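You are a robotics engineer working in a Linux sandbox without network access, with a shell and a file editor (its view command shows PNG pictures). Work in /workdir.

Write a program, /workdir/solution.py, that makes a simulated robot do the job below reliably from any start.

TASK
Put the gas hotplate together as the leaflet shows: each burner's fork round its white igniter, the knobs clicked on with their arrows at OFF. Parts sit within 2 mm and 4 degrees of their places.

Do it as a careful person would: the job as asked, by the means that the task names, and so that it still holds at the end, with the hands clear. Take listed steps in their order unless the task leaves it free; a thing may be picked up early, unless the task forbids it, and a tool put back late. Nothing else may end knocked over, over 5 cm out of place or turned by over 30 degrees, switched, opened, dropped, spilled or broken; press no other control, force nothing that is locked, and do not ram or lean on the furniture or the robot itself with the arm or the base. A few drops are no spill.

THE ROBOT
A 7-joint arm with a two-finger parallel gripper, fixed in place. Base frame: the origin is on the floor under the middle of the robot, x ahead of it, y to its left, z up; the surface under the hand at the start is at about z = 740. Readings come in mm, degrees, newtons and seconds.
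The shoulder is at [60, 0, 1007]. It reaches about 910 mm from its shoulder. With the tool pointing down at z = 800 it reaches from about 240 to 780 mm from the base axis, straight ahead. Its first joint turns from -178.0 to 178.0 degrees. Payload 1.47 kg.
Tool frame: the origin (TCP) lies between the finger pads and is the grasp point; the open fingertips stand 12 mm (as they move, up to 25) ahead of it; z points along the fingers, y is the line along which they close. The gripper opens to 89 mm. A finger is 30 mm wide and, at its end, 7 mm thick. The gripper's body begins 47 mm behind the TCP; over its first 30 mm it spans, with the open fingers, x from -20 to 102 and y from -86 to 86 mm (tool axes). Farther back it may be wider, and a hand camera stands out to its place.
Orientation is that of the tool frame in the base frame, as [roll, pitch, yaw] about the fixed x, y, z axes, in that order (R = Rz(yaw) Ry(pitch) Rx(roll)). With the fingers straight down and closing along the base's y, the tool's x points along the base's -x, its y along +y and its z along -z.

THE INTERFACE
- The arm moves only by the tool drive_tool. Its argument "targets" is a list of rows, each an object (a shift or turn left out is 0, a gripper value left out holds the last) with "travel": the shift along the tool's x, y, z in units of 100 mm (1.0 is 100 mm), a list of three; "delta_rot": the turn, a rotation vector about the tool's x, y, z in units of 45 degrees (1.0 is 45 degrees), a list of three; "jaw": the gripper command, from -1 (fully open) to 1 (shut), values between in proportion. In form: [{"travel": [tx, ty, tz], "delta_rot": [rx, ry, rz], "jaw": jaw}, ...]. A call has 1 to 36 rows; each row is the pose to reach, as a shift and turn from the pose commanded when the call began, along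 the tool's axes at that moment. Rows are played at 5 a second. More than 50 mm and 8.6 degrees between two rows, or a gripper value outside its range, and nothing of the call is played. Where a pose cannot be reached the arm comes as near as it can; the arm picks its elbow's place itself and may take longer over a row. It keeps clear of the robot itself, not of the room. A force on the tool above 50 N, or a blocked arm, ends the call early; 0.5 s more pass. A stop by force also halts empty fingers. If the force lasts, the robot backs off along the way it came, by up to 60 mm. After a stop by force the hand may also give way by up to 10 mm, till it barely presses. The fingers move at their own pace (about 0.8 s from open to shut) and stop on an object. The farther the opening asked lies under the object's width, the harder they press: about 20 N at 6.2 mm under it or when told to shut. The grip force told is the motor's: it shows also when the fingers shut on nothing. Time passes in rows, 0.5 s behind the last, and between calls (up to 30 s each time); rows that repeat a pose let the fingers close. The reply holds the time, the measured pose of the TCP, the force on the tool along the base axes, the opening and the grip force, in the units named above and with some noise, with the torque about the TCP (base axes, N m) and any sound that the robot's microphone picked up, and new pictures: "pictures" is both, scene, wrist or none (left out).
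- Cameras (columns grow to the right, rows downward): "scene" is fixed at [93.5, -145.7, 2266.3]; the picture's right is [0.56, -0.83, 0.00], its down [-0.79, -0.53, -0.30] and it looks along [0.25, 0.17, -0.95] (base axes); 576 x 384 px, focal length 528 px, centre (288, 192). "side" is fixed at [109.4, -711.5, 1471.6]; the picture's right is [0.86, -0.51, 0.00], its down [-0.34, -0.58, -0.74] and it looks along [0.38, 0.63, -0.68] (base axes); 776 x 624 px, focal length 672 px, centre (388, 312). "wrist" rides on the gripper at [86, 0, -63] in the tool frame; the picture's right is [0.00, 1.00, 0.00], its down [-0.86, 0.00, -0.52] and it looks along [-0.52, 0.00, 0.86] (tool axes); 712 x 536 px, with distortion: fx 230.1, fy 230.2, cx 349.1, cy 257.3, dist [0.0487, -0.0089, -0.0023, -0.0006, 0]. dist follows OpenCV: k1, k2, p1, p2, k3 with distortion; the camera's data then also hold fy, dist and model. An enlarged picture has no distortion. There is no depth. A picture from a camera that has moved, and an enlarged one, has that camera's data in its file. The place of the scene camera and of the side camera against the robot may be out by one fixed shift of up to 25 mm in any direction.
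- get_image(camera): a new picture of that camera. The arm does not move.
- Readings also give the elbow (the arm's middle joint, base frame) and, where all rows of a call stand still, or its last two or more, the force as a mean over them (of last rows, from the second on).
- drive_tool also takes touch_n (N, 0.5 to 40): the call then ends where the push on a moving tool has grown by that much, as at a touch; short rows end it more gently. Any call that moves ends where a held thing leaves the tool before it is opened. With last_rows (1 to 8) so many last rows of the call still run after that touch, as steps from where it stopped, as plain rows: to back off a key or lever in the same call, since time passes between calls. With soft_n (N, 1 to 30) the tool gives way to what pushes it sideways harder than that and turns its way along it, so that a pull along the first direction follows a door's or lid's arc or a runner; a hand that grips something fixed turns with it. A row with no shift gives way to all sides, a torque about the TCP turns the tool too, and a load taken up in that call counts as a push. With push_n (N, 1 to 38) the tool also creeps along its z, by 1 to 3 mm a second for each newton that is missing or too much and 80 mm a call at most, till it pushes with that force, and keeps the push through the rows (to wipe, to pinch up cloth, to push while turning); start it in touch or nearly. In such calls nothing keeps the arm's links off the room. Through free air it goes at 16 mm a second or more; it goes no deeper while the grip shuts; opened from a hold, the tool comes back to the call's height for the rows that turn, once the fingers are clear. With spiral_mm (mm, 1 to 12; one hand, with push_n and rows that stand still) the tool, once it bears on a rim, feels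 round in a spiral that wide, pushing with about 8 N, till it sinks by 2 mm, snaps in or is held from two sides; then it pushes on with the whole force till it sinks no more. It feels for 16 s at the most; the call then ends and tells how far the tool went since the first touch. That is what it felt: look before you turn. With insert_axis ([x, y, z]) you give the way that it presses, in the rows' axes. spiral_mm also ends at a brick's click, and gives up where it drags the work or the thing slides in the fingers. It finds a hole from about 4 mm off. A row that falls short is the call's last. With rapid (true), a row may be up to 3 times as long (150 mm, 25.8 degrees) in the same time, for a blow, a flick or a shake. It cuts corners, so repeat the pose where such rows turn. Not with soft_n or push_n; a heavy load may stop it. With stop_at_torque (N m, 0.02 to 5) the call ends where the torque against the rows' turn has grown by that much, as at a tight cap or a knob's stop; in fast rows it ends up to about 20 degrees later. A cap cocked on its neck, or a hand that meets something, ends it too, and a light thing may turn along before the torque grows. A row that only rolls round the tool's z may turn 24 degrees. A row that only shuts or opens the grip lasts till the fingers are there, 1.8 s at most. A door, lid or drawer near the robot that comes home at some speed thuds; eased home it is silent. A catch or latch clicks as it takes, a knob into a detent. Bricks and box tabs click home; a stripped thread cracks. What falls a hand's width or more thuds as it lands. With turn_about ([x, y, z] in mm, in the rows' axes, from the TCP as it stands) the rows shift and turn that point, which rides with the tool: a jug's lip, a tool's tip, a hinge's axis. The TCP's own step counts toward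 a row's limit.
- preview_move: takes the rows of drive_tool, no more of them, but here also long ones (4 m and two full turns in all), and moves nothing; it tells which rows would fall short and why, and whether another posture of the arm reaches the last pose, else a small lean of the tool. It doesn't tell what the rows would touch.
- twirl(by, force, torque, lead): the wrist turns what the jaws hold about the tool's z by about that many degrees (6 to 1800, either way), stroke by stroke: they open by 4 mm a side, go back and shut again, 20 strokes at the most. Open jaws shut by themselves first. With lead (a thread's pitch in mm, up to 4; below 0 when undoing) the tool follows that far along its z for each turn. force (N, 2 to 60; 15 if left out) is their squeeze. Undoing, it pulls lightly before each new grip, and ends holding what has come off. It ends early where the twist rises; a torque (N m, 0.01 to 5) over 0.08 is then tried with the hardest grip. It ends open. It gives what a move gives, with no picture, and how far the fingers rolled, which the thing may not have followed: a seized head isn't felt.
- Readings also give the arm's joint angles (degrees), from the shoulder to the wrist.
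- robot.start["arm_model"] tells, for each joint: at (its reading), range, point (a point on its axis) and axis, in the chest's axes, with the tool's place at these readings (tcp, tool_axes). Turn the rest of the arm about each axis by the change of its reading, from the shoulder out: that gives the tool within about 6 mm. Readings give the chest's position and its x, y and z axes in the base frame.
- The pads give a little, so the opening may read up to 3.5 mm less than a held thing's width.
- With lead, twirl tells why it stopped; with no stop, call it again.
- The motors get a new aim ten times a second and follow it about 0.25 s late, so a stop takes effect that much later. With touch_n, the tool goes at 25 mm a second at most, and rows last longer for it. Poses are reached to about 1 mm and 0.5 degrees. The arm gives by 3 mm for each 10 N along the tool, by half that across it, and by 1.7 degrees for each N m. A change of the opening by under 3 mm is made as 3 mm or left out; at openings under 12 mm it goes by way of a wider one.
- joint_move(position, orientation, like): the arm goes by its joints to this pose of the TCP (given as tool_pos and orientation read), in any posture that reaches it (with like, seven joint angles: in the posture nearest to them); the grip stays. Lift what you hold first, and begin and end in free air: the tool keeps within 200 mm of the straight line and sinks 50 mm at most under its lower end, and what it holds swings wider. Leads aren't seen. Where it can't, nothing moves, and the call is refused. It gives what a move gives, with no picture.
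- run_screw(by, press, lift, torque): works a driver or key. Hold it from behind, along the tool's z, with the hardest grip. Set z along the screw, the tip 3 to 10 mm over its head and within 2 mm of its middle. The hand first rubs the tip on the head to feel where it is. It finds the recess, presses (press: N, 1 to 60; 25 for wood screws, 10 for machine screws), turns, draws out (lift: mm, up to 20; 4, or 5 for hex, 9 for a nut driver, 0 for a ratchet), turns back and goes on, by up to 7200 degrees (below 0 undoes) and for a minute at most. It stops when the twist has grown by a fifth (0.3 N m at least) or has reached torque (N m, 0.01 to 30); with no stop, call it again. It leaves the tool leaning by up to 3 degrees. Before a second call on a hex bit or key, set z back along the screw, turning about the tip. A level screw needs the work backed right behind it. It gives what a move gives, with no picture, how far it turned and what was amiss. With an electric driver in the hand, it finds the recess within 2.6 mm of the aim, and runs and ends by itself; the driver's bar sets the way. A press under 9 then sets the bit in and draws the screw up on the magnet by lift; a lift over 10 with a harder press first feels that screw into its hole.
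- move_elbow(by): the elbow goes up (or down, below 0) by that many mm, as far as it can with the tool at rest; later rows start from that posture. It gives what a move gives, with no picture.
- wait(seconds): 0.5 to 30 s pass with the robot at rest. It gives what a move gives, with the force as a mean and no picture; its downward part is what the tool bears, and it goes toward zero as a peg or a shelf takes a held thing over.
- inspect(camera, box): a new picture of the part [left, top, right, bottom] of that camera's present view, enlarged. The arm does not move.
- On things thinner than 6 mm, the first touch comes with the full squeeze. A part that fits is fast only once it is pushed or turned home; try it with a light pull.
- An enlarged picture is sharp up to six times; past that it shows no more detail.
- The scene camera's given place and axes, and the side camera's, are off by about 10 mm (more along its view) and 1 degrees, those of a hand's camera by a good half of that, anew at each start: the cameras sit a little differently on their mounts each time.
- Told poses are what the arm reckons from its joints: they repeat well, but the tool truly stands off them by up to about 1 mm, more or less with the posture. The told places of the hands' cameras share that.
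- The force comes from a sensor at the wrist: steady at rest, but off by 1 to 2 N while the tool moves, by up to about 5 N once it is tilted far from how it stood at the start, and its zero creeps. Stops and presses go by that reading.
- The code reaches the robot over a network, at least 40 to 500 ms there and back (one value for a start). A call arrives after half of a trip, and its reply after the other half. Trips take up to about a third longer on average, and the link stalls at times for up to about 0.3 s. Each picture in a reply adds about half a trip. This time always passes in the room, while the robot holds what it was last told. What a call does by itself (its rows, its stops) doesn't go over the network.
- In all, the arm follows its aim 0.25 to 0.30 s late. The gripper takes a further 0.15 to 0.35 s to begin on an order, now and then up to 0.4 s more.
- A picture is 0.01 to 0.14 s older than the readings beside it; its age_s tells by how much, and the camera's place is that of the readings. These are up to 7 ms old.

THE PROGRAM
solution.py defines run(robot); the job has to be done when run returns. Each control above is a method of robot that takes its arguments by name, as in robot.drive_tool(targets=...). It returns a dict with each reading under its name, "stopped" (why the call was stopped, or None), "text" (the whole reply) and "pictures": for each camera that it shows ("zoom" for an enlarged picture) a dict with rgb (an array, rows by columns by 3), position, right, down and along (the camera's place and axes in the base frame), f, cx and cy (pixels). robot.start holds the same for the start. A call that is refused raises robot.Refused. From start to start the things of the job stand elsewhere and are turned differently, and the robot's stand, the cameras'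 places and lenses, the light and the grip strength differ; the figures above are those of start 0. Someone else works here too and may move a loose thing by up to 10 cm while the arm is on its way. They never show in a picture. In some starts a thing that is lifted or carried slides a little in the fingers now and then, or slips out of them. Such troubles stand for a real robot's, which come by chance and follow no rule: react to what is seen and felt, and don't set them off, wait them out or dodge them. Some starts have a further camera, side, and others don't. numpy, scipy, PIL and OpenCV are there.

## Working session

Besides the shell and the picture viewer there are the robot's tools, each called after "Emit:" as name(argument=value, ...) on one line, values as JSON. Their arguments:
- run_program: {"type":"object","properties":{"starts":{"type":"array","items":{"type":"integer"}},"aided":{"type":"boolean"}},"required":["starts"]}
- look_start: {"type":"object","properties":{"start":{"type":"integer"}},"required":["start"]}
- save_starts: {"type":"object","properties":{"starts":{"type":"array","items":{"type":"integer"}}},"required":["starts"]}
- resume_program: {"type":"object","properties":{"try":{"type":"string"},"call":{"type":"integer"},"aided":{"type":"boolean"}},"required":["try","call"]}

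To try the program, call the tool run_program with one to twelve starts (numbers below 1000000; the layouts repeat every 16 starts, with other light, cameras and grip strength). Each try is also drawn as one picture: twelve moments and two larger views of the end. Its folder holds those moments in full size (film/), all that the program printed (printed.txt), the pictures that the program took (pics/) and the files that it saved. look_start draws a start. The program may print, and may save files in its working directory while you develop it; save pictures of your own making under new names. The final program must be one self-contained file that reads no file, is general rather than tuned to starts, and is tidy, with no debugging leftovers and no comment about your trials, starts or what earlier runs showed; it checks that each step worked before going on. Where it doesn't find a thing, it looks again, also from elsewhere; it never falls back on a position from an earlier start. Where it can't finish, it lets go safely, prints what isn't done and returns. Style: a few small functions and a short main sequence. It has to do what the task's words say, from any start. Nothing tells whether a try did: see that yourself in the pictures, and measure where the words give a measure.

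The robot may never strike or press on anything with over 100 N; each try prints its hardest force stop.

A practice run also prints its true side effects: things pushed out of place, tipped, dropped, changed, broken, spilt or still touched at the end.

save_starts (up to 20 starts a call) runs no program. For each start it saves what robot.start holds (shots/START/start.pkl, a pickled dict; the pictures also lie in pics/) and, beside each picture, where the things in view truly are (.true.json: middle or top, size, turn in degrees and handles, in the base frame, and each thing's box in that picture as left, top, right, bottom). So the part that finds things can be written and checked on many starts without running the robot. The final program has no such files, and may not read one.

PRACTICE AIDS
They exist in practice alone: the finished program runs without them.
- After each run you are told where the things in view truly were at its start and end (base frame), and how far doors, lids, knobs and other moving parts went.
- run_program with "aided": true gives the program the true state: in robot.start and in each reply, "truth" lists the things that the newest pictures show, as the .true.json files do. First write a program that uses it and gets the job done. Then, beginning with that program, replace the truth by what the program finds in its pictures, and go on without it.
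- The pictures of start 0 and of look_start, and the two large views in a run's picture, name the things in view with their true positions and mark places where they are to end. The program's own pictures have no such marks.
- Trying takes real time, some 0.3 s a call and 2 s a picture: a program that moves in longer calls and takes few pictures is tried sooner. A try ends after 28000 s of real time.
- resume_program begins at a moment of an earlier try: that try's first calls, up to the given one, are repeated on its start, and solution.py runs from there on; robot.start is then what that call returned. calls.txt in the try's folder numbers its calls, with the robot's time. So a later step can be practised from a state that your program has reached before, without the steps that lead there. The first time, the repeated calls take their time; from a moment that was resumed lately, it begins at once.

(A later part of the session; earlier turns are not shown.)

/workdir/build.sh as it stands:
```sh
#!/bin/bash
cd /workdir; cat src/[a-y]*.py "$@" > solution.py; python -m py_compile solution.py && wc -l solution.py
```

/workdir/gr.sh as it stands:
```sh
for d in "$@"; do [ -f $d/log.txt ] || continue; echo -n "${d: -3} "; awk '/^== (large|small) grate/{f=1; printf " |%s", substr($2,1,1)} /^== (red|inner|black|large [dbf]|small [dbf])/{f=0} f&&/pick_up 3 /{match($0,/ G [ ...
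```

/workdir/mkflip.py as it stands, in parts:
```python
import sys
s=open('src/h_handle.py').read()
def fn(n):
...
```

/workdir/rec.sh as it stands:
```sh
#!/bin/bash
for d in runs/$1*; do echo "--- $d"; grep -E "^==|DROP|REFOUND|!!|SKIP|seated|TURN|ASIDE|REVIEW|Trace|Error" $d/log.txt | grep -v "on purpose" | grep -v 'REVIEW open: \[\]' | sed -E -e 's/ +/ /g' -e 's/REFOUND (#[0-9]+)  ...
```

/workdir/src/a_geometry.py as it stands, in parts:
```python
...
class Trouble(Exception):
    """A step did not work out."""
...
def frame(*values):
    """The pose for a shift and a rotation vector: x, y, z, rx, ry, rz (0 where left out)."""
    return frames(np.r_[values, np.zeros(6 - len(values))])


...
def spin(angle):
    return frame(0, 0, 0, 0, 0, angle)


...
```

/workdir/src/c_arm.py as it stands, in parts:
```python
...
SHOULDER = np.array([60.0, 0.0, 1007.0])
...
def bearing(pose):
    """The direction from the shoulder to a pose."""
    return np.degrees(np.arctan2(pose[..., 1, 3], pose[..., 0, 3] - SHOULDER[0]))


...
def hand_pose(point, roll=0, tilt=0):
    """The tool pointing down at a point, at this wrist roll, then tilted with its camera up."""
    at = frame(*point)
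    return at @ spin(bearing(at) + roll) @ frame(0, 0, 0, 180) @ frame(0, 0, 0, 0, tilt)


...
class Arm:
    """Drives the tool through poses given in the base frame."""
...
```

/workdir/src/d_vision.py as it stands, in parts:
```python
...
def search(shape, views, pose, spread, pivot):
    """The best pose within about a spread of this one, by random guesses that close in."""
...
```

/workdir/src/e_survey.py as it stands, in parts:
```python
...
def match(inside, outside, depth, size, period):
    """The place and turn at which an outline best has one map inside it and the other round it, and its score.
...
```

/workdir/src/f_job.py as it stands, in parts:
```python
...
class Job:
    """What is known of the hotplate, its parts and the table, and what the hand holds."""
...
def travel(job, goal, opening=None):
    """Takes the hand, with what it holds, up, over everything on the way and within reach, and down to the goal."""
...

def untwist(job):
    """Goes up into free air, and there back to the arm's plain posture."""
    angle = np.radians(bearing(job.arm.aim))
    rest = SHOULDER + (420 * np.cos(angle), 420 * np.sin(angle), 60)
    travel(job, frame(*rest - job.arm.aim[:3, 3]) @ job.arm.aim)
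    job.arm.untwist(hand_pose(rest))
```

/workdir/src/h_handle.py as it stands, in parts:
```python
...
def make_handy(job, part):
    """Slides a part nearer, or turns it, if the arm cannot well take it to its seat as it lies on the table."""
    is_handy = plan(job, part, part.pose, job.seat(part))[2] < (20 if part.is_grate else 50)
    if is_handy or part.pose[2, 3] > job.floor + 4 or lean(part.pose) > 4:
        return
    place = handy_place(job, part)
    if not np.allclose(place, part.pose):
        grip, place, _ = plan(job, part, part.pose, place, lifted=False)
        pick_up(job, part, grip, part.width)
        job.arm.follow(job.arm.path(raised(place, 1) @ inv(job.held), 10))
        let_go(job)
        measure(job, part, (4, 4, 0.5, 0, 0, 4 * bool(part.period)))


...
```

```bash
cd /workdir; short(){ sed -E -e "s/ e \[[^]]*\] F \[[^]]*\]//" -e 's/ G [0-9.]+//' | cut -c1-170; }; awk '/== small flame ring/,/untwist/' runs/037_start281/log.txt | short; echo; awk '/== small burner body/,/== inner/' runs/035_start261/log.txt | short | head -40; echo;  awk '/== small flame ring/,/untwist/' runs/037_start279/log.txt | short | head -24
```

```text
== small flame ring
  plan tilt 44 roll 26 -> -33 cost 41 {'lifted': True}
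   . travel 26  63 ok [842.9, -226.8, 829.0] w 62.8 J [-26  61  13  63  32  21 -60]   t 331.6
  fit measure  #94 q0.61 s3 d[ 0.8 -1.  -0.3 -0.  -0.  -0. ] ERR [-0.2  0.   0.1] tilt 0/0 [ 852.8 -227.   739.6]
   . pick_up 2  None ok [844.1, -227.4, 793.3] w 62.8 J [-26  66  15  61  32  19 -62]   t 333.1
   . pick_up 8 {'touch_n': 5} None ok [843.4, -227.8, 768.8] w 62.8 J [-27  69  16  59  32  18 -63]   t 335.3
   . pick_up 3  0 ok [843.7, -227.9, 770.0] w 53.5 J [-27  69  16  59  32  18 -63]   t 336.9
   . travel 21  None ok [465.5, -49.1, 882.9] w 53.5 J [-33  10  58 149  90 -47 -38]   t 341.8
  fit measure_load  #95 q0.74 s6 d[ 0.   0.4 -0.4  2.4  1.9  0. ] ERR [ 0.5 -0.2 -0.6] tilt 3/0 [472.9 -55.2 852.9]
   . carry_to 3 {'touch_n': 8} None ok [466.1, -48.8, 869.6] w 53.5 J [-33  17  59 146  91 -52 -40]   t 343.5
   . carry_to 9 {'touch_n': 4} None NO [467.4, -48.2, 855.8] w 53.5 J [-31  20  56 146  87 -54 -36] @ 9 TOUCH  t 345.9
  down [ 0.1  0.6  0.2 -0.  -0.1 -0.1]
   . let_go 3  60.5 ok [467.4, -48.2, 855.7] w 60.5 J [-31  20  56 146  87 -54 -36]   t 347.6
   . let_go 8  None ok [468.1, -47.3, 916.2] w 60.5 J [-37   6  62 140 106 -46 -56]   t 349.8
   . travel 16  89 ok [448.7, -52.7, 964.2] w 88.8 J [ -54   24   61  100  158  -70 -159]   t 354.2
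  anchor q0.88 [ 0.1 -0.  -0.5  0. ]
  fit put_on  #96 q0.73 s2 d[-0.4  0.2 -0.1 -0.1  0.3  0. ] ERR [-0.  -0.7  0.2] tilt 0/0 [473.  -54.7 825.7]
  seated True [-0.4  0.2  0.  -0.1  0.3 -0. ]
== inner burner disc
   . travel 9  None ok [476.2, -56.7, 1067.0] w 88.8 J [ -48   32   68   77  151  -90 -156]   t 357.6
  untwist [-16. -12.   7. 113.   2.  79.  -2.] None

== small burner body
   . travel 25  89 ok [781.0, -222.3, 850.3] w 88.5 J [ -9  52 -13  68  14  42  -7]   t 200.8
  fit measure_turn  #35 q0.96 s4 d[-1.7  2.5  0.2 -0.   0.   8.7] ERR [-0.3  0.4 -0.4] tilt 0/0 yaw -0.3 [ 843.9 -245.   740.1]
  plan tilt 38 roll 10 -> 116 cost 41 {'lifted': True}
   . travel 9  43 ok [835.6, -243.6, 850.0] w 43.5 J [-18  57   0  66  19  21 -26]   t 207.2
  fit measure  #36 q0.96 s3 d[ 0.2 -0.3 -0.1  0.   0.   0.3] ERR [-0.4  0.7 -0.5] tilt 0/0 yaw -0.0 [ 843.8 -244.7  740. ]
   . pick_up 2  None ok [835.4, -243.6, 813.4] w 43.5 J [-18  61   1  65  20  17 -28]   t 209.6
   . pick_up 9 {'touch_n': 5} None ok [835.8, -244.0, 789.7] w 43.2 J [-18  64   2  64  20  16 -28]   t 212.3
   . pick_up 3  0 ok [835.6, -243.4, 789.5] w 0.0 J [-19  64   2  64  20  16 -28]   t 214.7
!! pick_up the fingers did not close on the small burner body
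   . let_go 3  14 ok [835.6, -243.4, 789.5] w 14.1 J [-19  64   2  64  20  16 -28]   t 216.6
   . let_go 7  None ok [835.1, -243.6, 849.0] w 14.1 J [-18  57   0  66  19  20 -26]   t 218.9
   . travel 22  None ok [461.2, -126.1, 1067.3] w 14.1 J [-24 -37   4 149  19  33 -26]   t 224.4
  untwist [ -9. -12.  -8. 113.  -2.  79.   1.] None
   . travel 17  89 ok [408.7, 190.0, 969.4] w 88.8 J [  5 -15  22 131   6  63  55]   t 232.0
   . travel 17  89 ok [401.9, -45.5, 969.4] w 88.8 J [  6 -25 -12 140  -6  64 -55]   t 241.1
  hotplate [448.4 188.7 799.9  -0.    0.  -91.6] [('0.78', array([0.1, 0.1, 0. ])), ('0.78', array([0.1, 0.1, 0. ]))]
   . travel 27  89 ok [789.2, -204.3, 856.9] w 88.8 J [  4  52 -28  74  33  36  49]   t 252.8
   . travel 17  89 ok [770.7, -222.0, 850.6] w 88.8 J [ -6  46 -16  80  19  30 -11]   t 257.8
   . travel 17  89 ok [775.7, -247.2, 856.9] w 88.8 J [-16  47  -4  76   6  31 -70]   t 262.8
  cand #52 [ 848.5 -288.8  785.7] r 0.18 ERR [-5.8 18.3 23.8] tilt 100/0 yaw -35.3
   . travel 28  89 ok [753.0, -192.9, 954.2] w 88.8 J [  8  37 -31  83  26  41  52]   t 300.0
   . travel 17  89 ok [734.4, -210.6, 947.6] w 88.8 J [ -2  32 -19  88  16  36  -9]   t 305.0
   . travel 18  89 ok [739.8, -235.8, 954.0] w 88.8 J [-15  33  -6  84   6  37 -70]   t 310.3
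   . travel 30  89 ok [799.8, -276.4, 855.1] w 88.8 J [ -3  56 -27  68  35  30  48]   t 321.7
   . travel 18  89 ok [780.0, -293.2, 847.5] w 88.8 J [-12  51 -14  75  21  23 -12]   t 326.9
   . travel 18  89 ok [782.7, -318.4, 854.8] w 88.8 J [-24  52   0  70   3  25 -69]   t 332.1
  cand #58 [ 858.4 -324.2  740.3] r 1.02 ERR [-0.6  0.1 -0.2] tilt 0/0 yaw -0.1
  REFOUND #58 [ 858.5 -324.2  739.9] ERR [-0.6  0.1 -0.6] tilt 0/0 yaw -0.1
   . travel 28  89 ok [424.9, 177.3, 937.5] w 88.8 J [ 22 -10   4 133   1  57  -1]   t 369.3
  anchor q0.86 [ 0.6  0.  -0.4 -0. ]
  fit review large drip ring #59 q0.62 s2 d[-0.3 -0.1  1.  -1.4 -0.9  0. ] ERR [-0.1  0.8  0.9] tilt 1/0 [447.9 188.7 800.9]
   . travel 6  89 ok [426.1, 178.3, 952.9] w 88.8 J [ 22 -11   4 131   1  60  -1]   t 375.6
  anchor q0.86 [ 0.3  0.1 -0.3 -0. ]
  fit review large burner body #64 q0.88 s2 d[-0.1 -0.  -0.  -0.  -0.   0.1] ERR [-0.5  0.5  0.4] tilt 0/0 yaw 0.4 [448.5 189.3 806.8]
   . travel 13  89 ok [416.7, -42.8, 937.7] w 88.8 J [  4 -20 -11 142  -4  58   3]   t 383.0
  anchor q0.88 [ 0.  -0.  -0.3  0. ]
  fit review small drip ring #69 q0.70 s2 d[ 0.4 -0.4  0.2  0.4  0.5  0. ] ERR [-0.7  0.1  0.8] tilt 1/0 [442.4 -45.9 800.8]
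  REVIEW open: ['small burner body']
  handy [-148.2   60.2] 0

== small flame ring
  plan tilt 38 roll -14 -> 38 cost 43 {'lifted': True}
   . travel 26  63 ok [846.3, -228.4, 831.9] w 62.7 J [ -5  62 -17  62   4  20  18]   t 307.3
  fit measure  #57 q0.67 s3 d[ 1.4 -1.  -0.4  0.  -0.  -0. ] ERR [-0.6 -0.   0.1] tilt 0/0 [ 855.4 -231.   739.6]
   . pick_up 2  None ok [848.6, -229.0, 795.2] w 62.7 J [ -5  67 -17  60   4  18  19]   t 309.7
   . pick_up 9 {'touch_n': 5} None ok [848.6, -228.8, 771.2] w 62.7 J [ -6  70 -17  58   5  17  20]   t 312.4
   . pick_up 3  0 ok [848.5, -228.4, 770.8] w 53.5 J [ -6  70 -17  58   5  17  20]   t 314.8
   . travel 21  None ok [466.6, -58.6, 885.9] w 53.5 J [-130   40  102  159  -33   12  -30]   t 319.9
  fit measure_load  #58 q0.72 s4 d[ 0.  -0.  -0.2 -0.7  1.9 -0. ] ERR [-0.  -0.   0.2] tilt 1/0 [473.2 -55.  854.7]
   . carry_to 3 {'touch_n': 8} None ok [466.5, -58.9, 871.2] w 53.5 J [-126   38   98  158  -32   11  -31]   t 322.4
   . carry_to 10 {'touch_n': 4} None NO [467.4, -58.4, 856.6] w 53.5 J [-122   36   93  158  -33    7  -32] @ 10 TOUCH  t 325.4
  down [ 0.6 -0.5  0.   0.1 -0.1 -0.2]
   . let_go 3  60.5 ok [466.6, -59.0, 856.4] w 60.1 J [-122   36   93  159  -33    7  -32]   t 327.3
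   . let_go 8  None ok [467.0, -59.2, 916.6] w 60.1 J [-134   44  110  156  -32   21  -28]   t 329.8
   . travel 15  89 ok [447.9, -51.0, 963.9] w 88.8 J [-140   21  136  132  -16   64   13]   t 334.2
  anchor q0.88 [ 0.1 -0.1 -0.5  0. ]
  fit put_on  #59 q0.72 s2 d[-0.  -0.2 -0.1  0.4  0.1  0. ] ERR [0.1 0.  0. ] tilt 0/0 [473.1 -54.9 825.5]
  seated True [-0.  -0.2  0.   0.4  0.1  0. ]
== inner burner disc
   . travel 9  None ok [475.7, -54.6, 1067.1] w 88.8 J [-136   17  136  113  -12   80   10]   t 340.2
  untwist [-16. -12.   8. 113.   2.  78.  -1.] None
```

```bash
cd /workdir; python3 - <<'E'
import glob,re,numpy as np
rows=[]
for f in sorted(glob.glob('runs/03[3457]_*/log.txt')):
    name=None; cur=None; handy=False
    for l in open(f):
        if l.startswith('=='): name=l[3:].strip(); handy=False
        if l.startswith('  handy'): handy=l.strip()[6:]
        m=re.match(r"  plan tilt (\S+) roll (\S+) -> (\S+) cost (\S+) \{'lifted': True",l)
        if m: cur=dict(f=f[9:17],name=name,tilt=int(m[1]),r0=int(m[2]),r1=int(m[3]),cost=int(m[4]),J=[],handy=handy); rows.append(cur)
        m=re.search(r' J \[([^\]]*)\]',l)
        if m and cur is not None and ('carry_to' in l or 'let_go' in l): cur['J'].append(np.array(m.group(1).split(),float))
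        if l.startswith(('  seated','!!')): cur=None
print(len(rows))
from collections import Counter
print(Counter((r['name'],r['cost']//10*10) for r in rows if r['cost']>=20))
for r in sorted(rows,key=lambda r:-r['cost']):
    if r['J'] and (r['tilt']>=32 or r['cost']>=30 and 'knob' not in r['name']): print(r['f'],r['name'][:18].ljust(18),'t',r['tilt'],r['r0'],r['r1'],'c',r['cost'],'J6 %d J5 %d'%(min(J[5] for J in r['J']),max(abs(J[4]) for J in r['J'])),r['handy'] or '')
print(Counter(r['name'] for r in rows if r['handy']))
E
```

```text
712
Counter({('red gas knob', 20): 15, ('small flame ring', 20): 11, ('small flame ring', 40): 6, ('small burner disc', 40): 5, ('large grate', 80): 4, ('red gas knob', 30): 4, ('small burner body', 40): 3, ('small burner disc', 30): 3, ('small burner body', 20): 3, ('large grate', 20): 2, ('small burner disc', 20): 2, ('red gas knob', 40): 2, ('small grate', 20): 1, ('large burner body', 20): 1, ('inner flame crown', 30): 1})
start226 large grate        t 24 16 -26 c 82 J6 23 J5 29 [-152.  -50.] 0
start258 large grate        t 24 16 -26 c 82 J6 23 J5 29 [-151.9  -50.3] 0
start274 large grate        t 24 16 -26 c 82 J6 23 J5 26 [-151.9  -50.3] 0
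start281 large grate        t 24 25 -22 c 82 J6 34 J5 9 [-154.5  -41.7] 0
start278 small burner disc  t 38 13 -34 c 44 J6 10 J5 64 
start246 small burner disc  t 38 14 -35 c 43 J6 11 J5 64 
start247 small flame ring   t 38 -14 38 c 43 J6 9 J5 50 
start257 small burner disc  t 38 -12 -40 c 43 J6 10 J5 40 
start262 small burner disc  t 38 13 -34 c 43 J6 12 J5 63 
start263 small flame ring   t 38 -14 38 c 43 J6 10 J5 49 
start273 small burner disc  t 38 -12 -40 c 43 J6 9 J5 29 
start279 small flame ring   t 38 -14 38 c 43 J6 7 J5 33 
start249 small flame ring   t 44 26 -33 c 42 J6 -39 J5 108 
start245 small burner body  t 38 10 117 c 41 J6 68 J5 12 
start265 small flame ring   t 44 26 -33 c 41 J6 -42 J5 109 
start277 small burner body  t 38 10 116 c 41 J6 67 J5 12 
start281 small flame ring   t 44 26 -33 c 41 J6 -54 J5 106 
start274 inner flame crown  t 38 18 -39 c 37 J6 25 J5 74 
start268 small burner disc  t 38 21 -38 c 31 J6 16 J5 60 
start252 small burner disc  t 38 20 -38 c 30 J6 16 J5 62 
start284 small burner disc  t 38 21 -38 c 30 J6 15 J5 60 
start277 small flame ring   t 32 -2 -35 c 26 J6 9 J5 47 
start245 small flame ring   t 32 -2 36 c 25 J6 8 J5 5 
start248 small flame ring   t 32 -4 -37 c 25 J6 9 J5 18 
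start261 small flame ring   t 32 -2 36 c 25 J6 8 J5 13 
start264 small flame ring   t 32 -4 -37 c 25 J6 34 J5 75 
start280 small flame ring   t 32 -4 -37 c 25 J6 9 J5 18 
start243 small flame ring   t 32 -1 36 c 24 J6 9 J5 23 
start255 small flame ring   t 32 -1 37 c 24 J6 27 J5 71 
start259 small flame ring   t 32 9 36 c 24 J6 32 J5 75 
start271 small flame ring   t 32 9 37 c 24 J6 25 J5 64 
start271 small burner disc  t 32 -1 -34 c 24 J6 12 J5 37 
start275 small flame ring   t 32 9 36 c 24 J6 37 J5 78 
start255 small burner disc  t 32 -1 -34 c 23 J6 10 J5 29 
Counter({'large grate': 41, 'red gas knob': 40, 'small burner disc': 5, 'small flame ring': 3, 'small grate': 2, 'small burner body': 1})
```

```bash
cd /workdir; python3 - <<'E'
p='src/f_job.py'; s=open(p).read()
old=s[s.index('def untwist(job):'):s.index('    job.arm.untwist(hand_pose(rest))\n')+len('    job.arm.untwist(hand_pose(rest))\n')]
new='''def untwist(job):
    """Goes up into free air, rolling the hand if a joint is at its end, and there back to the arm's plain posture."""
    arm, angle = job.arm, np.radians(bearing(job.arm.aim))
    rest = SHOULDER + (420 * np.cos(angle), 420 * np.sin(angle), 60)
    for roll in (0, 50, -100):
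        with suppress(Trouble):
            travel(job, frame(*rest - arm.aim[:3, 3]) @ arm.aim @ spin(roll))
        if norm(arm.pose[:3, 3] - rest) < 115:
            return arm.untwist(hand_pose(rest))
    raise Trouble("the arm does not get up into free air")
'''
open(p,'w').write(s.replace(old,new))
p='src/h_handle.py'; s=open(p).read()
assert '(20 if part.is_grate else 50)' in s
open(p,'w').write(s.replace('(20 if part.is_grate else 50)','(20 if part.is_grate else 38)'))
E
cat > dbg/probe.py <<'E'


def run(robot):
    job = Job.__new__(Job); job.arm = arm = Arm(robot); job.base = None; job.load = None
    play = Arm.play
    def say(tag):
        r = arm.reply
        print(tag, r["tool_pos"], r["joint angles"], r["stopped"], [v for k, v in r.items() if k.startswith("out of")])
    say("start")
    angle = np.radians(bearing(arm.aim))
    rest = SHOULDER + (420 * np.cos(angle), 420 * np.sin(angle), 60)
    for roll in (0, 50, -100):
        with suppress(Trouble):
            travel(job, frame(*rest - arm.aim[:3, 3]) @ arm.aim @ spin(roll))
        say(roll)
        if norm(arm.pose[:3, 3] - rest) < 10: break
    untwist(job); say("end")
E
./build.sh dbg/probe.py; diff -r src src_v27
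```

```text
1612 solution.py
diff -r src/f_job.py src_v27/f_job.py
89,90c89,90
<     """Goes up into free air, rolling the hand if a joint is at its end, and there back to the arm's plain posture."""
<     arm, angle = job.arm, np.radians(bearing(job.arm.aim))
---
>     """Goes up into free air, and there back to the arm's plain posture."""
>     angle = np.radians(bearing(job.arm.aim))
92,97c92,93
<     for roll in (0, 50, -100):
<         with suppress(Trouble):
<             travel(job, frame(*rest - arm.aim[:3, 3]) @ arm.aim @ spin(roll))
<         if norm(arm.pose[:3, 3] - rest) < 115:
<             return arm.untwist(hand_pose(rest))
<     raise Trouble("the arm does not get up into free air")
---
>     travel(job, frame(*rest - job.arm.aim[:3, 3]) @ job.arm.aim)
>     job.arm.untwist(hand_pose(rest))
diff -r src/h_handle.py src_v27/h_handle.py
180c180
<     is_handy = plan(job, part, part.pose, job.seat(part))[2] < (20 if part.is_grate else 38)
---
>     is_handy = plan(job, part, part.pose, job.seat(part))[2] < (20 if part.is_grate else 50)
```

Emit:
resume_program(try="runs/038_start1017", call=151, aided=true)

```text
start 1017: the program ran to its end; ended at 330 s after 4 calls; force stops 0; side effects: none; picture: runs/040_start1017/film.png
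truly, at the start (base frame, mm): hotplate base middle [445.0, 70.0, 789.0], turned -90.0 degrees; large drip ring middle [352.0, 416.0, 747.0], turned -82.0 degrees; large burner body middle [720.0, 271.0, 756.0], turned -15.0 degrees; large flame ring middle [690.0, 126.0, 748.0], turned -82.0 degrees; black ring cap middle [709.0, -16.0, 747.0], turned -151.0 degrees; inner flame crown middle [440.0, 592.0, 750.0], turned -121.0 degrees; inner burner disc middle [340.0, 660.0, 747.0], turned -62.0 degrees; large grate middle [734.0, 475.0, 774.0], turned -98.0 degrees; small drip ring middle [342.0, -268.0, 747.0], turned -82.0 degrees; small burner body middle [746.0, -226.0, 755.0], turned 145.0 degrees; small flame ring middle [853.0, -227.0, 748.0], turned -143.0 degrees; small burner disc middle [691.0, -417.0, 747.0], turned -90.0 degrees; small grate middle [542.0, -275.0, 774.0], turned -87.0 degrees; red gas knob middle [385.0, -390.0, 754.0], turned -90.0 degrees; red gas knob middle [323.0, -495.0, 754.0], turned 162.0 degrees; red gas knob middle [420.0, -513.0, 754.0], turned 130.0 degrees
truly, at the end (base frame, mm): hotplate base middle [445.0, 70.0, 789.0], turned -90.0 degrees; large drip ring middle [473.0, 179.0, 807.0], turned -112.0 degrees; large burner body middle [467.0, 180.0, 822.0], turned -89.0 degrees; large flame ring middle [473.0, 180.0, 834.0], turned -72.0 degrees; black ring cap middle [709.0, -16.0, 747.0], turned -151.0 degrees; inner flame crown middle [473.0, 180.0, 836.0], turned -161.0 degrees; inner burner disc middle [340.0, 660.0, 747.0], turned -62.0 degrees; large grate middle [734.0, 475.0, 774.0], turned -98.0 degrees; small drip ring middle [473.0, -54.0, 807.0], turned -51.0 degrees; small burner body middle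 [467.0, -54.0, 821.0], turned -91.0 degrees; small flame ring middle [473.0, -54.0, 834.0], turned 166.0 degrees; small burner disc middle [691.0, -417.0, 747.0], turned -90.0 degrees; small grate middle [542.0, -275.0, 774.0], turned -87.0 degrees; red gas knob middle [385.0, -390.0, 754.0], turned -90.0 degrees; red gas knob middle [323.0, -495.0, 754.0], turned 162.0 degrees; red gas knob middle [420.0, -513.0, 754.0], turned 130.0 degrees
start [456.2, -68.8, 963.3] [-63.1, 64.5, 102.9, 104.3, 118.0, -94.8, -175.5] None []
0 [456.0, -67.4, 970.1] [-63.0, 63.6, 103.4, 104.2, 118.2, -95.1, -174.8] None ['row 3 (row 3: joint 6, 7 at its end (1 is at the shoulder); short by 19.0 mm and 0.0 degrees)']
50 [474.0, -71.9, 1067.3] [-55.4, 40.9, 85.4, 79.3, 138.7, -94.7, -146.7] None []
end [473.7, -71.5, 1066.5] [-17.2, -11.6, 6.7, 112.7, 1.2, 78.8, -0.9] None []
```

```bash
cd /workdir; python3 - <<'E'
p='src/f_job.py'; s=open(p).read()
old='''        if norm(arm.pose[:3, 3] - rest) < 115:
            return arm.untwist(hand_pose(rest))
    raise Trouble("the arm does not get up into free air")
'''
new='''            break
    if norm(arm.pose[:3, 3] - rest) > 115:
        raise Trouble("the arm does not get up into free air")
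    arm.untwist(hand_pose(rest))
'''
assert old in s
open(p,'w').write(s.replace(old,new))
E
grep -n "def untwist" -A13 src/f_job.py; ./build.sh dbg/log.py; python3 -c "import solution"
```

```text
88:def untwist(job):
89-    """Goes up into free air, rolling the hand if a joint is at its end, and there back to the arm's plain posture."""
90-    arm, angle = job.arm, np.radians(bearing(job.arm.aim))
91-    rest = SHOULDER + (420 * np.cos(angle), 420 * np.sin(angle), 60)
92-    for roll in (0, 50, -100):
93-        with suppress(Trouble):
94-            travel(job, frame(*rest - arm.aim[:3, 3]) @ arm.aim @ spin(roll))
95-            break
96-    if norm(arm.pose[:3, 3] - rest) > 115:
97-        raise Trouble("the arm does not get up into free air")
98-    arm.untwist(hand_pose(rest))
99-
100-
1682 solution.py
```

Emit:
run_program(starts=[297,313,295,294,289,293,290,300], aided=true)

```text
start 297: the program ran to its end; ended at 1171 s after 746 calls; force stops 0; side effects: none; picture: runs/041_start297/film.png
truly, at the start (base frame, mm): hotplate base middle [446.0, 70.0, 789.0], turned -90.0 degrees; large drip ring middle [352.0, 416.0, 747.0], turned -82.0 degrees; large burner body middle [720.0, 270.0, 756.0], turned -15.0 degrees; large flame ring middle [690.0, 126.0, 748.0], turned -82.0 degrees; black ring cap middle [709.0, -16.0, 747.0], turned -151.0 degrees; inner flame crown middle [440.0, 592.0, 750.0], turned -121.0 degrees; inner burner disc middle [341.0, 659.0, 747.0], turned -62.0 degrees; large grate middle [734.0, 474.0, 774.0], turned -98.0 degrees; small drip ring middle [342.0, -268.0, 747.0], turned -82.0 degrees; small burner body middle [746.0, -226.0, 755.0], turned 145.0 degrees; small flame ring middle [853.0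, -227.0, 748.0], turned -143.0 degrees; small burner disc middle [691.0, -417.0, 747.0], turned -90.0 degrees; small grate middle [542.0, -275.0, 774.0], turned -87.0 degrees; red gas knob middle [385.0, -390.0, 754.0], turned -90.0 degrees; red gas knob middle [323.0, -495.0, 754.0], turned 162.0 degrees; red gas knob middle [420.0, -513.0, 754.0], turned 130.0 degrees
truly, at the end (base frame, mm): hotplate base middle [446.0, 70.0, 789.0], turned -90.0 degrees; large drip ring middle [474.0, 180.0, 807.0], turned -114.0 degrees; large burner body middle [467.0, 180.0, 822.0], turned -91.0 degrees; large flame ring middle [473.0, 180.0, 834.0], turned -70.0 degrees; black ring cap middle [473.0, 180.0, 843.0], turned -122.0 degrees; inner flame crown middle [474.0, 180.0, 836.0], turned -172.0 degrees; inner burner disc middle [473.0, 179.0, 847.0], turned -107.0 degrees; large grate middle [474.0, 180.0, 834.0], turned -180.0 degrees; small drip ring middle [472.0, -55.0, 807.0], turned -129.0 degrees; small burner body middle [468.0, -55.0, 821.0], turned -91.0 degrees; small flame ring middle [474.0, -54.0, 834.0], turned -129.0 degrees; small burner disc middle [474.0, -55.0, 843.0], turned -50.0 degrees; small grate middle [473.0, -55.0, 834.0], turned -90.0 degrees; red gas knob middle [322.0, 130.0, 817.0], turned -90.0 degrees; red gas knob middle [322.0, -55.0, 817.0], turned -90.0 degrees; red gas knob middle [322.0, 230.0, 817.0], turned -90.0 degrees
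Trying again: the fingers met something on their way to the small drip ring
The hotplate is put together.

start 313: the program ran to its end; ended at 929 s after 594 calls; force stops 0; side effects: none; picture: runs/041_start313/film.png
truly, at the start (base frame, mm): hotplate base middle [445.0, 70.0, 789.0], turned -90.0 degrees; large drip ring middle [352.0, 416.0, 747.0], turned -82.0 degrees; large burner body middle [720.0, 271.0, 756.0], turned -15.0 degrees; large flame ring middle [690.0, 126.0, 748.0], turned -82.0 degrees; black ring cap middle [709.0, -16.0, 747.0], turned -151.0 degrees; inner flame crown middle [440.0, 592.0, 750.0], turned -121.0 degrees; inner burner disc middle [340.0, 660.0, 747.0], turned -62.0 degrees; large grate middle [734.0, 475.0, 774.0], turned -98.0 degrees; small drip ring middle [342.0, -268.0, 747.0], turned -82.0 degrees; small burner body middle [746.0, -226.0, 755.0], turned 145.0 degrees; small flame ring middle [853.0, -227.0, 748.0], turned -143.0 degrees; small burner disc middle [691.0, -417.0, 747.0], turned -90.0 degrees; small grate middle [542.0, -275.0, 774.0], turned -87.0 degrees; red gas knob middle [385.0, -390.0, 754.0], turned -90.0 degrees; red gas knob middle [323.0, -495.0, 754.0], turned 162.0 degrees; red gas knob middle [420.0, -513.0, 754.0], turned 130.0 degrees
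truly, at the end (base frame, mm): hotplate base middle [445.0, 70.0, 789.0], turned -90.0 degrees; large drip ring middle [472.0, 180.0, 807.0], turned -113.0 degrees; large burner body middle [467.0, 180.0, 822.0], turned -89.0 degrees; large flame ring middle [473.0, 180.0, 834.0], turned -70.0 degrees; black ring cap middle [473.0, 181.0, 843.0], turned -121.0 degrees; inner flame crown middle [473.0, 180.0, 836.0], turned -164.0 degrees; inner burner disc middle [473.0, 180.0, 847.0], turned -113.0 degrees; large grate middle [472.0, 180.0, 834.0], turned 180.0 degrees; small drip ring middle [473.0, -54.0, 807.0], turned -58.0 degrees; small burner body middle [467.0, -54.0, 821.0], turned -91.0 degrees; small flame ring middle [473.0, -55.0, 834.0], turned -132.0 degrees; small burner disc middle [474.0, -55.0, 843.0], turned -50.0 degrees; small grate middle [473.0, -55.0, 834.0], turned -90.0 degrees; red gas knob middle [322.0, 230.0, 817.0], turned -90.0 degrees; red gas knob middle [322.0, -55.0, 817.0], turned -90.0 degrees; red gas knob middle [322.0, 130.0, 817.0], turned -90.0 degrees
Trying again: the fingers met something on their way to the small drip ring
The hotplate is put together.

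start 295: the program ran to its end; ended at 1008 s after 589 calls; force stops 0; side effects: none; picture: runs/041_start295/film.png
truly, at the start (base frame, mm): hotplate base middle [445.0, 70.0, 789.0], turned -90.0 degrees; large drip ring middle [387.0, 418.0, 747.0], turned -88.0 degrees; large burner body middle [719.0, 216.0, 756.0], turned -72.0 degrees; large flame ring middle [715.0, 71.0, 748.0], turned -176.0 degrees; black ring cap middle [745.0, -53.0, 747.0], turned -86.0 degrees; inner flame crown middle [323.0, 631.0, 750.0], turned 63.0 degrees; inner burner disc middle [437.0, 578.0, 747.0], turned -140.0 degrees; large grate middle [679.0, 541.0, 774.0], turned 68.0 degrees; small drip ring middle [360.0, -275.0, 747.0], turned -1.0 degrees; small burner body middle [712.0, -168.0, 755.0], turned 96.0 degrees; small flame ring middle [856.0, -231.0, 748.0], turned -48.0 degrees; small burner disc middle [720.0, -312.0, 747.0], turned 151.0 degrees; small grate middle [562.0, -332.0, 774.0], turned -84.0 degrees; red gas knob middle [436.0, -524.0, 754.0], turned 40.0 degrees; red gas knob middle [351.0, -467.0, 754.0], turned 25.0 degrees; red gas knob middle [498.0, -508.0, 754.0], turned -31.0 degrees
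truly, at the end (base frame, mm): hotplate base middle [445.0, 70.0, 789.0], turned -90.0 degrees; large drip ring middle [473.0, 180.0, 807.0], turned -118.0 degrees; large burner body middle [467.0, 180.0, 822.0], turned -91.0 degrees; large flame ring middle [473.0, 180.0, 834.0], turned -156.0 degrees; black ring cap middle [473.0, 180.0, 843.0], turned -77.0 degrees; inner flame crown middle [473.0, 179.0, 836.0], turned -87.0 degrees; inner burner disc middle [474.0, 180.0, 847.0], turned 176.0 degrees; large grate middle [473.0, 181.0, 834.0], turned 0.0 degrees; small drip ring middle [472.0, -55.0, 807.0], turned 28.0 degrees; small burner body middle [467.0, -55.0, 821.0], turned -91.0 degrees; small flame ring middle [473.0, -55.0, 834.0], turned -38.0 degrees; small burner disc middle [474.0, -55.0, 843.0], turned 161.0 degrees; small grate middle [473.0, -54.0, 834.0], turned -90.0 degrees; red gas knob middle [322.0, -55.0, 817.0], turned -90.0 degrees; red gas knob middle [322.0, 230.0, 817.0], turned -90.0 degrees; red gas knob middle [322.0, 130.0, 817.0], turned -90.0 degrees
Trying again: the arm did not get to its goal: stopped in row 10: the held thing left the tool; the commanded pose is now the measured one
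Trying again: the arm did not get to its goal: stopped in row 11: the held thing left the tool; the commanded pose is now the measured one
The hotplate is put together.

start 294: the program ran to its end; ended at 882 s after 495 calls; force stops 0; side effects: none; picture: runs/041_start294/film.png
truly, at the start (base frame, mm): hotplate base middle [425.0, 22.0, 789.0], turned -88.0 degrees; large drip ring middle [360.0, 376.0, 747.0], turned -91.0 degrees; large burner body middle [724.0, 208.0, 756.0], turned 118.0 degrees; large flame ring middle [669.0, 71.0, 748.0], turned -91.0 degrees; black ring cap middle [725.0, -76.0, 747.0], turned -125.0 degrees; inner flame crown middle [535.0, 560.0, 750.0], turned 15.0 degrees; inner burner disc middle [384.0, 575.0, 747.0], turned 157.0 degrees; large grate middle [634.0, 406.0, 774.0], turned -175.0 degrees; small drip ring middle [328.0, -322.0, 747.0], turned -102.0 degrees; small burner body middle [677.0, -252.0, 755.0], turned -111.0 degrees; small flame ring middle [458.0, -306.0, 748.0], turned -13.0 degrees; small burner disc middle [823.0, -329.0, 747.0], turned -126.0 degrees; small grate middle [614.0, -469.0, 774.0], turned -1.0 degrees; red gas knob middle [364.0, -458.0, 754.0], turned -37.0 degrees; red gas knob middle [385.0, -525.0, 754.0], turned -46.0 degrees; red gas knob middle [451.0, -439.0, 754.0], turned -115.0 degrees
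truly, at the end (base frame, mm): hotplate base middle [425.0, 22.0, 789.0], turned -88.0 degrees; large drip ring middle [449.0, 132.0, 807.0], turned -119.0 degrees; large burner body middle [444.0, 133.0, 822.0], turned -89.0 degrees; large flame ring middle [449.0, 134.0, 834.0], turned -90.0 degrees; black ring cap middle [449.0, 133.0, 843.0], turned -103.0 degrees; inner flame crown middle [450.0, 133.0, 836.0], turned 7.0 degrees; inner burner disc middle [449.0, 134.0, 847.0], turned 118.0 degrees; large grate middle [450.0, 133.0, 834.0], turned -178.0 degrees; small drip ring middle [456.0, -101.0, 807.0], turned -72.0 degrees; small burner body middle [450.0, -102.0, 821.0], turned -89.0 degrees; small flame ring middle [456.0, -102.0, 834.0], turned 9.0 degrees; small burner disc middle [456.0, -102.0, 843.0], turned -123.0 degrees; small grate middle [457.0, -102.0, 834.0], turned 2.0 degrees; red gas knob middle [305.0, -106.0, 817.0], turned -89.0 degrees; red gas knob middle [300.0, 79.0, 817.0], turned -88.0 degrees; red gas knob middle [297.0, 179.0, 817.0], turned -88.0 degrees
Trying again: the fingers did not close on the large flame ring
The hotplate is put together.

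start 289: the program ran to its end; ended at 811 s after 489 calls; force stops 0; side effects: none; picture: runs/041_start289/film.png
truly, at the start (base frame, mm): hotplate base middle [428.0, 54.0, 789.0], turned -89.0 degrees; large drip ring middle [409.0, 417.0, 747.0], turned -94.0 degrees; large burner body middle [698.0, 254.0, 756.0], turned -77.0 degrees; large flame ring middle [723.0, 119.0, 748.0], turned -89.0 degrees; black ring cap middle [734.0, -20.0, 747.0], turned -3.0 degrees; inner flame crown middle [432.0, 553.0, 750.0], turned -74.0 degrees; inner burner disc middle [317.0, 598.0, 747.0], turned 27.0 degrees; large grate middle [701.0, 552.0, 774.0], turned -155.0 degrees; small drip ring middle [337.0, -276.0, 747.0], turned -91.0 degrees; small burner body middle [712.0, -134.0, 755.0], turned -66.0 degrees; small flame ring middle [715.0, -294.0, 748.0], turned -69.0 degrees; small burner disc middle [789.0, -393.0, 747.0], turned -169.0 degrees; small grate middle [539.0, -300.0, 774.0], turned -104.0 degrees; red gas knob middle [338.0, -448.0, 754.0], turned 173.0 degrees; red gas knob middle [476.0, -533.0, 754.0], turned 39.0 degrees; red gas knob middle [399.0, -471.0, 754.0], turned 15.0 degrees
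truly, at the end (base frame, mm): hotplate base middle [428.0, 54.0, 789.0], turned -89.0 degrees; large drip ring middle [454.0, 164.0, 807.0], turned -123.0 degrees; large burner body middle [449.0, 164.0, 822.0], turned -89.0 degrees; large flame ring middle [454.0, 164.0, 834.0], turned -79.0 degrees; black ring cap middle [455.0, 164.0, 843.0], turned 28.0 degrees; inner flame crown middle [455.0, 164.0, 836.0], turned -112.0 degrees; inner burner disc middle [455.0, 164.0, 847.0], turned -22.0 degrees; large grate middle [454.0, 163.0, 834.0], turned -179.0 degrees; small drip ring middle [457.0, -70.0, 807.0], turned -62.0 degrees; small burner body middle [452.0, -71.0, 821.0], turned -90.0 degrees; small flame ring middle [457.0, -71.0, 834.0], turned -58.0 degrees; small burner disc middle [458.0, -71.0, 843.0], turned -158.0 degrees; small grate middle [457.0, -71.0, 834.0], turned -89.0 degrees; red gas knob middle [306.0, -73.0, 817.0], turned -89.0 degrees; red gas knob middle [304.0, 112.0, 817.0], turned -89.0 degrees; red gas knob middle [303.0, 212.0, 817.0], turned -89.0 degrees
The hotplate is put together.

start 293: the program ran to its end; ended at 918 s after 505 calls; force stops 0; side effects: none; picture: runs/041_start293/film.png
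truly, at the start (base frame, mm): hotplate base middle [418.0, 79.0, 789.0], turned -92.0 degrees; large drip ring middle [365.0, 453.0, 747.0], turned 178.0 degrees; large burner body middle [699.0, 203.0, 756.0], turned -169.0 degrees; large flame ring middle [696.0, 52.0, 748.0], turned -100.0 degrees; black ring cap middle [718.0, -73.0, 747.0], turned -179.0 degrees; inner flame crown middle [451.0, 594.0, 750.0], turned 125.0 degrees; inner burner disc middle [328.0, 622.0, 747.0], turned -24.0 degrees; large grate middle [630.0, 487.0, 774.0], turned 118.0 degrees; small drip ring middle [382.0, -284.0, 747.0], turned -22.0 degrees; small burner body middle [847.0, -240.0, 755.0], turned 153.0 degrees; small flame ring middle [771.0, -371.0, 748.0], turned 70.0 degrees; small burner disc middle [638.0, -205.0, 747.0], turned 98.0 degrees; small grate middle [602.0, -396.0, 774.0], turned 57.0 degrees; red gas knob middle [309.0, -459.0, 754.0], turned 91.0 degrees; red gas knob middle [421.0, -513.0, 754.0], turned -165.0 degrees; red gas knob middle [372.0, -428.0, 754.0], turned 56.0 degrees
truly, at the end (base frame, mm): hotplate base middle [418.0, 79.0, 789.0], turned -92.0 degrees; large drip ring middle [448.0, 188.0, 807.0], turned 147.0 degrees; large burner body middle [443.0, 189.0, 822.0], turned -92.0 degrees; large flame ring middle [448.0, 189.0, 834.0], turned -82.0 degrees; black ring cap middle [449.0, 188.0, 843.0], turned -151.0 degrees; inner flame crown middle [449.0, 189.0, 836.0], turned 92.0 degrees; inner burner disc middle [449.0, 189.0, 847.0], turned -67.0 degrees; large grate middle [448.0, 188.0, 834.0], turned 88.0 degrees; small drip ring middle [442.0, -47.0, 807.0], turned 6.0 degrees; small burner body middle [436.0, -47.0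, 821.0], turned -92.0 degrees; small flame ring middle [442.0, -47.0, 834.0], turned 129.0 degrees; small burner disc middle [442.0, -47.0, 843.0], turned 111.0 degrees; small grate middle [442.0, -47.0, 834.0], turned 89.0 degrees; red gas knob middle [291.0, -42.0, 817.0], turned -92.0 degrees; red gas knob middle [296.0, 142.0, 817.0], turned -92.0 degrees; red gas knob middle [299.0, 242.0, 817.0], turned -91.0 degrees
The hotplate is put together.

start 290: the program ran to its end; ended at 884 s after 509 calls; force stops 0; side effects: none; picture: runs/041_start290/film.png
truly, at the start (base frame, mm): hotplate base middle [419.0, 110.0, 789.0], turned -89.0 degrees; large drip ring middle [457.0, 499.0, 747.0], turned -109.0 degrees; large burner body middle [706.0, 320.0, 756.0], turned -87.0 degrees; large flame ring middle [676.0, 198.0, 748.0], turned -98.0 degrees; black ring cap middle [686.0, -33.0, 747.0], turned -158.0 degrees; inner flame crown middle [408.0, 671.0, 750.0], turned -67.0 degrees; inner burner disc middle [301.0, 614.0, 747.0], turned -25.0 degrees; large grate middle [737.0, 534.0, 774.0], turned -121.0 degrees; small drip ring middle [348.0, -218.0, 747.0], turned -81.0 degrees; small burner body middle [723.0, -167.0, 755.0], turned -175.0 degrees; small flame ring middle [727.0, -333.0, 748.0], turned 114.0 degrees; small burner disc middle [515.0, -421.0, 747.0], turned 78.0 degrees; small grate middle [570.0, -232.0, 774.0], turned -87.0 degrees; red gas knob middle [311.0, -341.0, 754.0], turned -103.0 degrees; red gas knob middle [418.0, -437.0, 754.0], turned 29.0 degrees; red gas knob middle [429.0, -347.0, 754.0], turned 104.0 degrees
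truly, at the end (base frame, mm): hotplate base middle [419.0, 110.0, 789.0], turned -89.0 degrees; large drip ring middle [443.0, 220.0, 807.0], turned -126.0 degrees; large burner body middle [438.0, 220.0, 822.0], turned -88.0 degrees; large flame ring middle [443.0, 220.0, 834.0], turned -86.0 degrees; black ring cap middle [443.0, 221.0, 843.0], turned -126.0 degrees; inner flame crown middle [444.0, 221.0, 836.0], turned -115.0 degrees; inner burner disc middle [444.0, 221.0, 847.0], turned -64.0 degrees; large grate middle [443.0, 221.0, 834.0], turned -179.0 degrees; small drip ring middle [449.0, -14.0, 807.0], turned -39.0 degrees; small burner body middle [444.0, -15.0, 821.0], turned -88.0 degrees; small flame ring middle [449.0, -14.0, 834.0], turned 166.0 degrees; small burner disc middle [450.0, -14.0, 843.0], turned 120.0 degrees; small grate middle [449.0, -15.0, 834.0], turned -89.0 degrees; red gas knob middle [298.0, -18.0, 817.0], turned -89.0 degrees; red gas knob middle [294.0, 167.0, 817.0], turned -89.0 degrees; red gas knob middle [292.0, 267.0, 817.0], turned -89.0 degrees
Trying again: the fingers did not close on the small burner body
The hotplate is put together.

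start 300: the program ran to its end; ended at 1011 s after 529 calls; force stops 0; side effects: none; picture: runs/041_start300/film.png
truly, at the start (base frame, mm): hotplate base middle [428.0, 57.0, 789.0], turned -87.0 degrees; large drip ring middle [391.0, 428.0, 747.0], turned -70.0 degrees; large burner body middle [693.0, 252.0, 756.0], turned -90.0 degrees; large flame ring middle [692.0, 108.0, 748.0], turned -172.0 degrees; black ring cap middle [673.0, -19.0, 747.0], turned -91.0 degrees; inner flame crown middle [407.0, 588.0, 750.0], turned -172.0 degrees; inner burner disc middle [338.0, 591.0, 747.0], turned -149.0 degrees; large grate middle [680.0, 478.0, 774.0], turned 21.0 degrees; small drip ring middle [392.0, -266.0, 747.0], turned 1.0 degrees; small burner body middle [723.0, -134.0, 755.0], turned 76.0 degrees; small flame ring middle [618.0, -480.0, 748.0], turned 97.0 degrees; small burner disc middle [822.0, -283.0, 747.0], turned 119.0 degrees; small grate middle [625.0, -292.0, 774.0], turned -96.0 degrees; red gas knob middle [276.0, -507.0, 754.0], turned -20.0 degrees; red gas knob middle [354.0, -427.0, 754.0], turned -75.0 degrees; red gas knob middle [431.0, -443.0, 754.0], turned 28.0 degrees
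truly, at the end (base frame, mm): hotplate base middle [428.0, 57.0, 789.0], turned -87.0 degrees; large drip ring middle [449.0, 168.0, 807.0], turned -96.0 degrees; large burner body middle [443.0, 168.0, 822.0], turned -88.0 degrees; large flame ring middle [448.0, 168.0, 834.0], turned -148.0 degrees; black ring cap middle [448.0, 169.0, 843.0], turned -58.0 degrees; inner flame crown middle [448.0, 168.0, 836.0], turned 150.0 degrees; inner burner disc middle [448.0, 169.0, 847.0], turned 172.0 degrees; large grate middle [448.0, 169.0, 834.0], turned 3.0 degrees; small drip ring middle [463.0, -66.0, 807.0], turned 34.0 degrees; small burner body middle [457.0, -66.0, 821.0], turned -87.0 degrees; small flame ring middle [463.0, -66.0, 834.0], turned 149.0 degrees; small burner disc middle [463.0, -66.0, 843.0], turned 112.0 degrees; small grate middle [463.0, -66.0, 834.0], turned -87.0 degrees; red gas knob middle [312.0, -75.0, 817.0], turned -87.0 degrees; red gas knob middle [295.0, 209.0, 817.0], turned -86.0 degrees; red gas knob middle [301.0, 110.0, 817.0], turned -86.0 degrees
Trying again: the fingers met something on their way to the small drip ring
The hotplate is put together.
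```

```bash
cd /workdir; export OMP_NUM_THREADS=1 OPENBLAS_NUM_THREADS=1; for s in 297 313 300; do echo "--- $s"; awk '/== small drip ring/,/REFOUND/' runs/041_start$s/log.txt | grep -E "pick_up|fit measure|REFOUND|plan|!!" | cut -c1-210; done; python3 t48.py 041 | cut -c1-130; ./rec.sh 041 300; grep -h -A1 "handy" runs/041_*/log.txt | grep -c . ; grep -c "met something" runs/03[0-9]_*/printed.txt | grep -v ":0"
```

```text
--- 297
  plan tilt 0 roll 3 -> -3 cost 0 {'lifted': True}
  fit measure  #19 q0.62 s3 d[ 0.   0.1 -0.2 -0.  -0.   0. ] ERR [ 0.   0.1 -0.3] tilt 0/0 [ 342.  -267.9  739.7]
   . pick_up 2  None ok [291.1, -310.3, 793.5] e [-0.8 -0.4  0.7] F [0.4, -0.2, -0.2] w 13.7 G 0.1 J [-35   4 -18 146   2  30  -5]   t 110.7
   . pick_up 9 {'touch_n': 5} None NO [291.1, -310.8, 773.2] e [-0.8 -0.9  4.4] F [0.2, -0.1, 0.3] w 13.7 G 0.0 J [-35   8 -18 146   5  27  -7] @ 9 TOUCH  t 113.4
!! pick_up the fingers met something on their way to the small drip ring
  REFOUND #35 [ 314.9 -313.9  739.9] ERR [-0.1  0.1 -0.1] tilt 0/0
--- 313
  plan tilt 0 roll 3 -> -3 cost 0 {'lifted': True}
  fit measure  #19 q0.64 s3 d[ 0.1 -0.9  0.1 -0.   0.  -0. ] ERR [ 0.1 -0.9  0.2] tilt 0/0 [ 342.1 -268.9  740.2]
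   . pick_up 2  None ok [292.8, -311.2, 793.5] e [ 0.8 -0.2  0.2] F [0.1, -0.1, 0.2] w 13.3 G 0.1 J [-28   4 -25 146   4  30  -6]   t 111.4
   . pick_up 9 {'touch_n': 5} None NO [292.9, -311.3, 771.8] e [ 0.9 -0.3  2.5] F [-0.2, -0.1, 0.2] w 13.3 G 0.2 J [-29   8 -24 146   8  26  -9] @ 9 TOUCH  t 114.0
!! pick_up the fingers met something on their way to the small drip ring
  REFOUND #35 [ 372.2 -276.1  740.1] ERR [-0.8 -0.1  0.1] tilt 0/0
--- 300
  plan tilt 0 roll -2 -> 2 cost 0 {'lifted': True}
  fit measure  #19 q0.65 s3 d[ 0.2  1.4 -0.1 -0.   0.   0. ] ERR [ 0.2 -0.6 -0.1] tilt 0/0 [ 392.2 -266.6  739.9]
   . pick_up 2  None ok [340.6, -308.5, 793.3] e [-1.5  0.1  0.4] F [0.1, 0.0, -0.2] w 13.3 G 0.0 J [-43   8  -5 140   1  32   2]   t 123.7
   . pick_up 9 {'touch_n': 5} None NO [341.0, -309.1, 773.3] e [-1.1 -0.5  4.4] F [-0.2, -0.1, 0.7] w 13.3 G 0.1 J [-43  12  -5 140   2  29   1] @ 9 TOUCH  t 126.4
!! pick_up the fingers met something on their way to the small drip ring
  REFOUND #35 [ 344.1 -282.4  740. ] ERR [0.1 0.6 0. ] tilt 0/0
041_start289 yaw -0.08 [0.4 1.  0.4 0.7]  worst 1.1 small drip ring, 1.0 small burner body
041_start290 yaw  0.12 [ 0.  -1.1  0.  -0.6]  worst 1.1 large grate, 1.1 black ring cap
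041_start293 yaw -0.00 [-0.2  0.2 -0.2  0.2]  worst 1.0 inner flame crown, 1.0 inner burner disc
041_start294 yaw  0.10 [-0.3 -0.3 -0.3  0.1]  worst 1.2 small grate, 1.1 large flame ring
041_start295 yaw  0.02 [-0.5  0.6 -0.5  0.7]  worst 1.2 small burner disc, 1.1 inner burner disc
041_start297 yaw -0.02 [0.1 0.2 0.1 0.2]  worst 1.3 small flame ring, 1.1 small drip ring
041_start300 yaw  0.08 [-0.2 -0.2 -0.2  0.1]  worst 0.9 large grate, 0.9 inner burner disc
041_start313 yaw -0.01 [-0.   0.8 -0.   0.7]  worst 1.2 small burner disc, 1.1 small burner body
--- runs/041_start289

 small burner disc OK R[inner burner disc]
--- runs/041_start290

 small burner body!! pick_up the fingers did not close on body F#62(701,-231,740) [-1.1 -0.3 -0.4] tilt 0/0 R[small burner body] OK
 inner flame crown BAD [ 1.3 -0. 0.4 -0. -0.2 0. ] OK
--- runs/041_start293

 small burner disc OK R[inner burner disc]
--- runs/041_start294

 large flame ring!! pick_up the fingers did not close on ring F#72(739,46,740) [ 0.2 -0.4 0.5] tilt 0/0 R[large flame ring] OK
--- runs/041_start295

 inner flame crown!! travel @ 10 slip F#59(379,497,740) [1.1 0.1 1.2] tilt 0/0 R[inner flame crown]!! travel @ 11 slip F#96(423,327,740) [ 0.2 -0.7 1.2] tilt 0/0 R[inner flame crown] OK
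 small burner disc OK R[inner burner disc]
--- runs/041_start297

 small drip ring!! pick_up the fingers met something on their way to ring F#35(314,-313,739) [-0.1 0.1 -0.1] tilt 0/0 R[small drip ring] BAD [-0.5 -0. -0. -2.9 1.1 -0. ] BAD [ 0.1 -0.3 -0. -3.2 0.4 -0. ] BAD [ 0.3 0.3 0. -3.5 0.4 -0. ] BAD [ 0.2 0.3 0. -1.8 -2.6 0. ] BAD [ 0.1 -0.3 -0. -2.9 -1.7 0. 
--- runs/041_start300

 small drip ring!! pick_up the fingers met something on their way to ring F#35(344,-282,740) [0.1 0.6 0. ] tilt 0/0 R[small drip ring] OK
 small burner disc OK R[inner burner disc]
--- runs/041_start313

 small drip ring!! pick_up the fingers met something on their way to ring F#35(372,-276,740) [-0.8 -0.1 0.1] tilt 0/0 R[small drip ring] OK
 small burner disc OK R[large drip ring, inner burner disc]
 large drip ring BAD [ 2.1 0.8 -0. 0.6 1.1 0. ] OK
113
runs/032_start213/printed.txt:1
runs/032_start216/printed.txt:1
runs/032_start238/printed.txt:3
runs/032_start239/printed.txt:1
runs/032_start240/printed.txt:1
runs/033_start238/printed.txt:1
runs/034_start255/printed.txt:1
runs/035_start265/printed.txt:1
```

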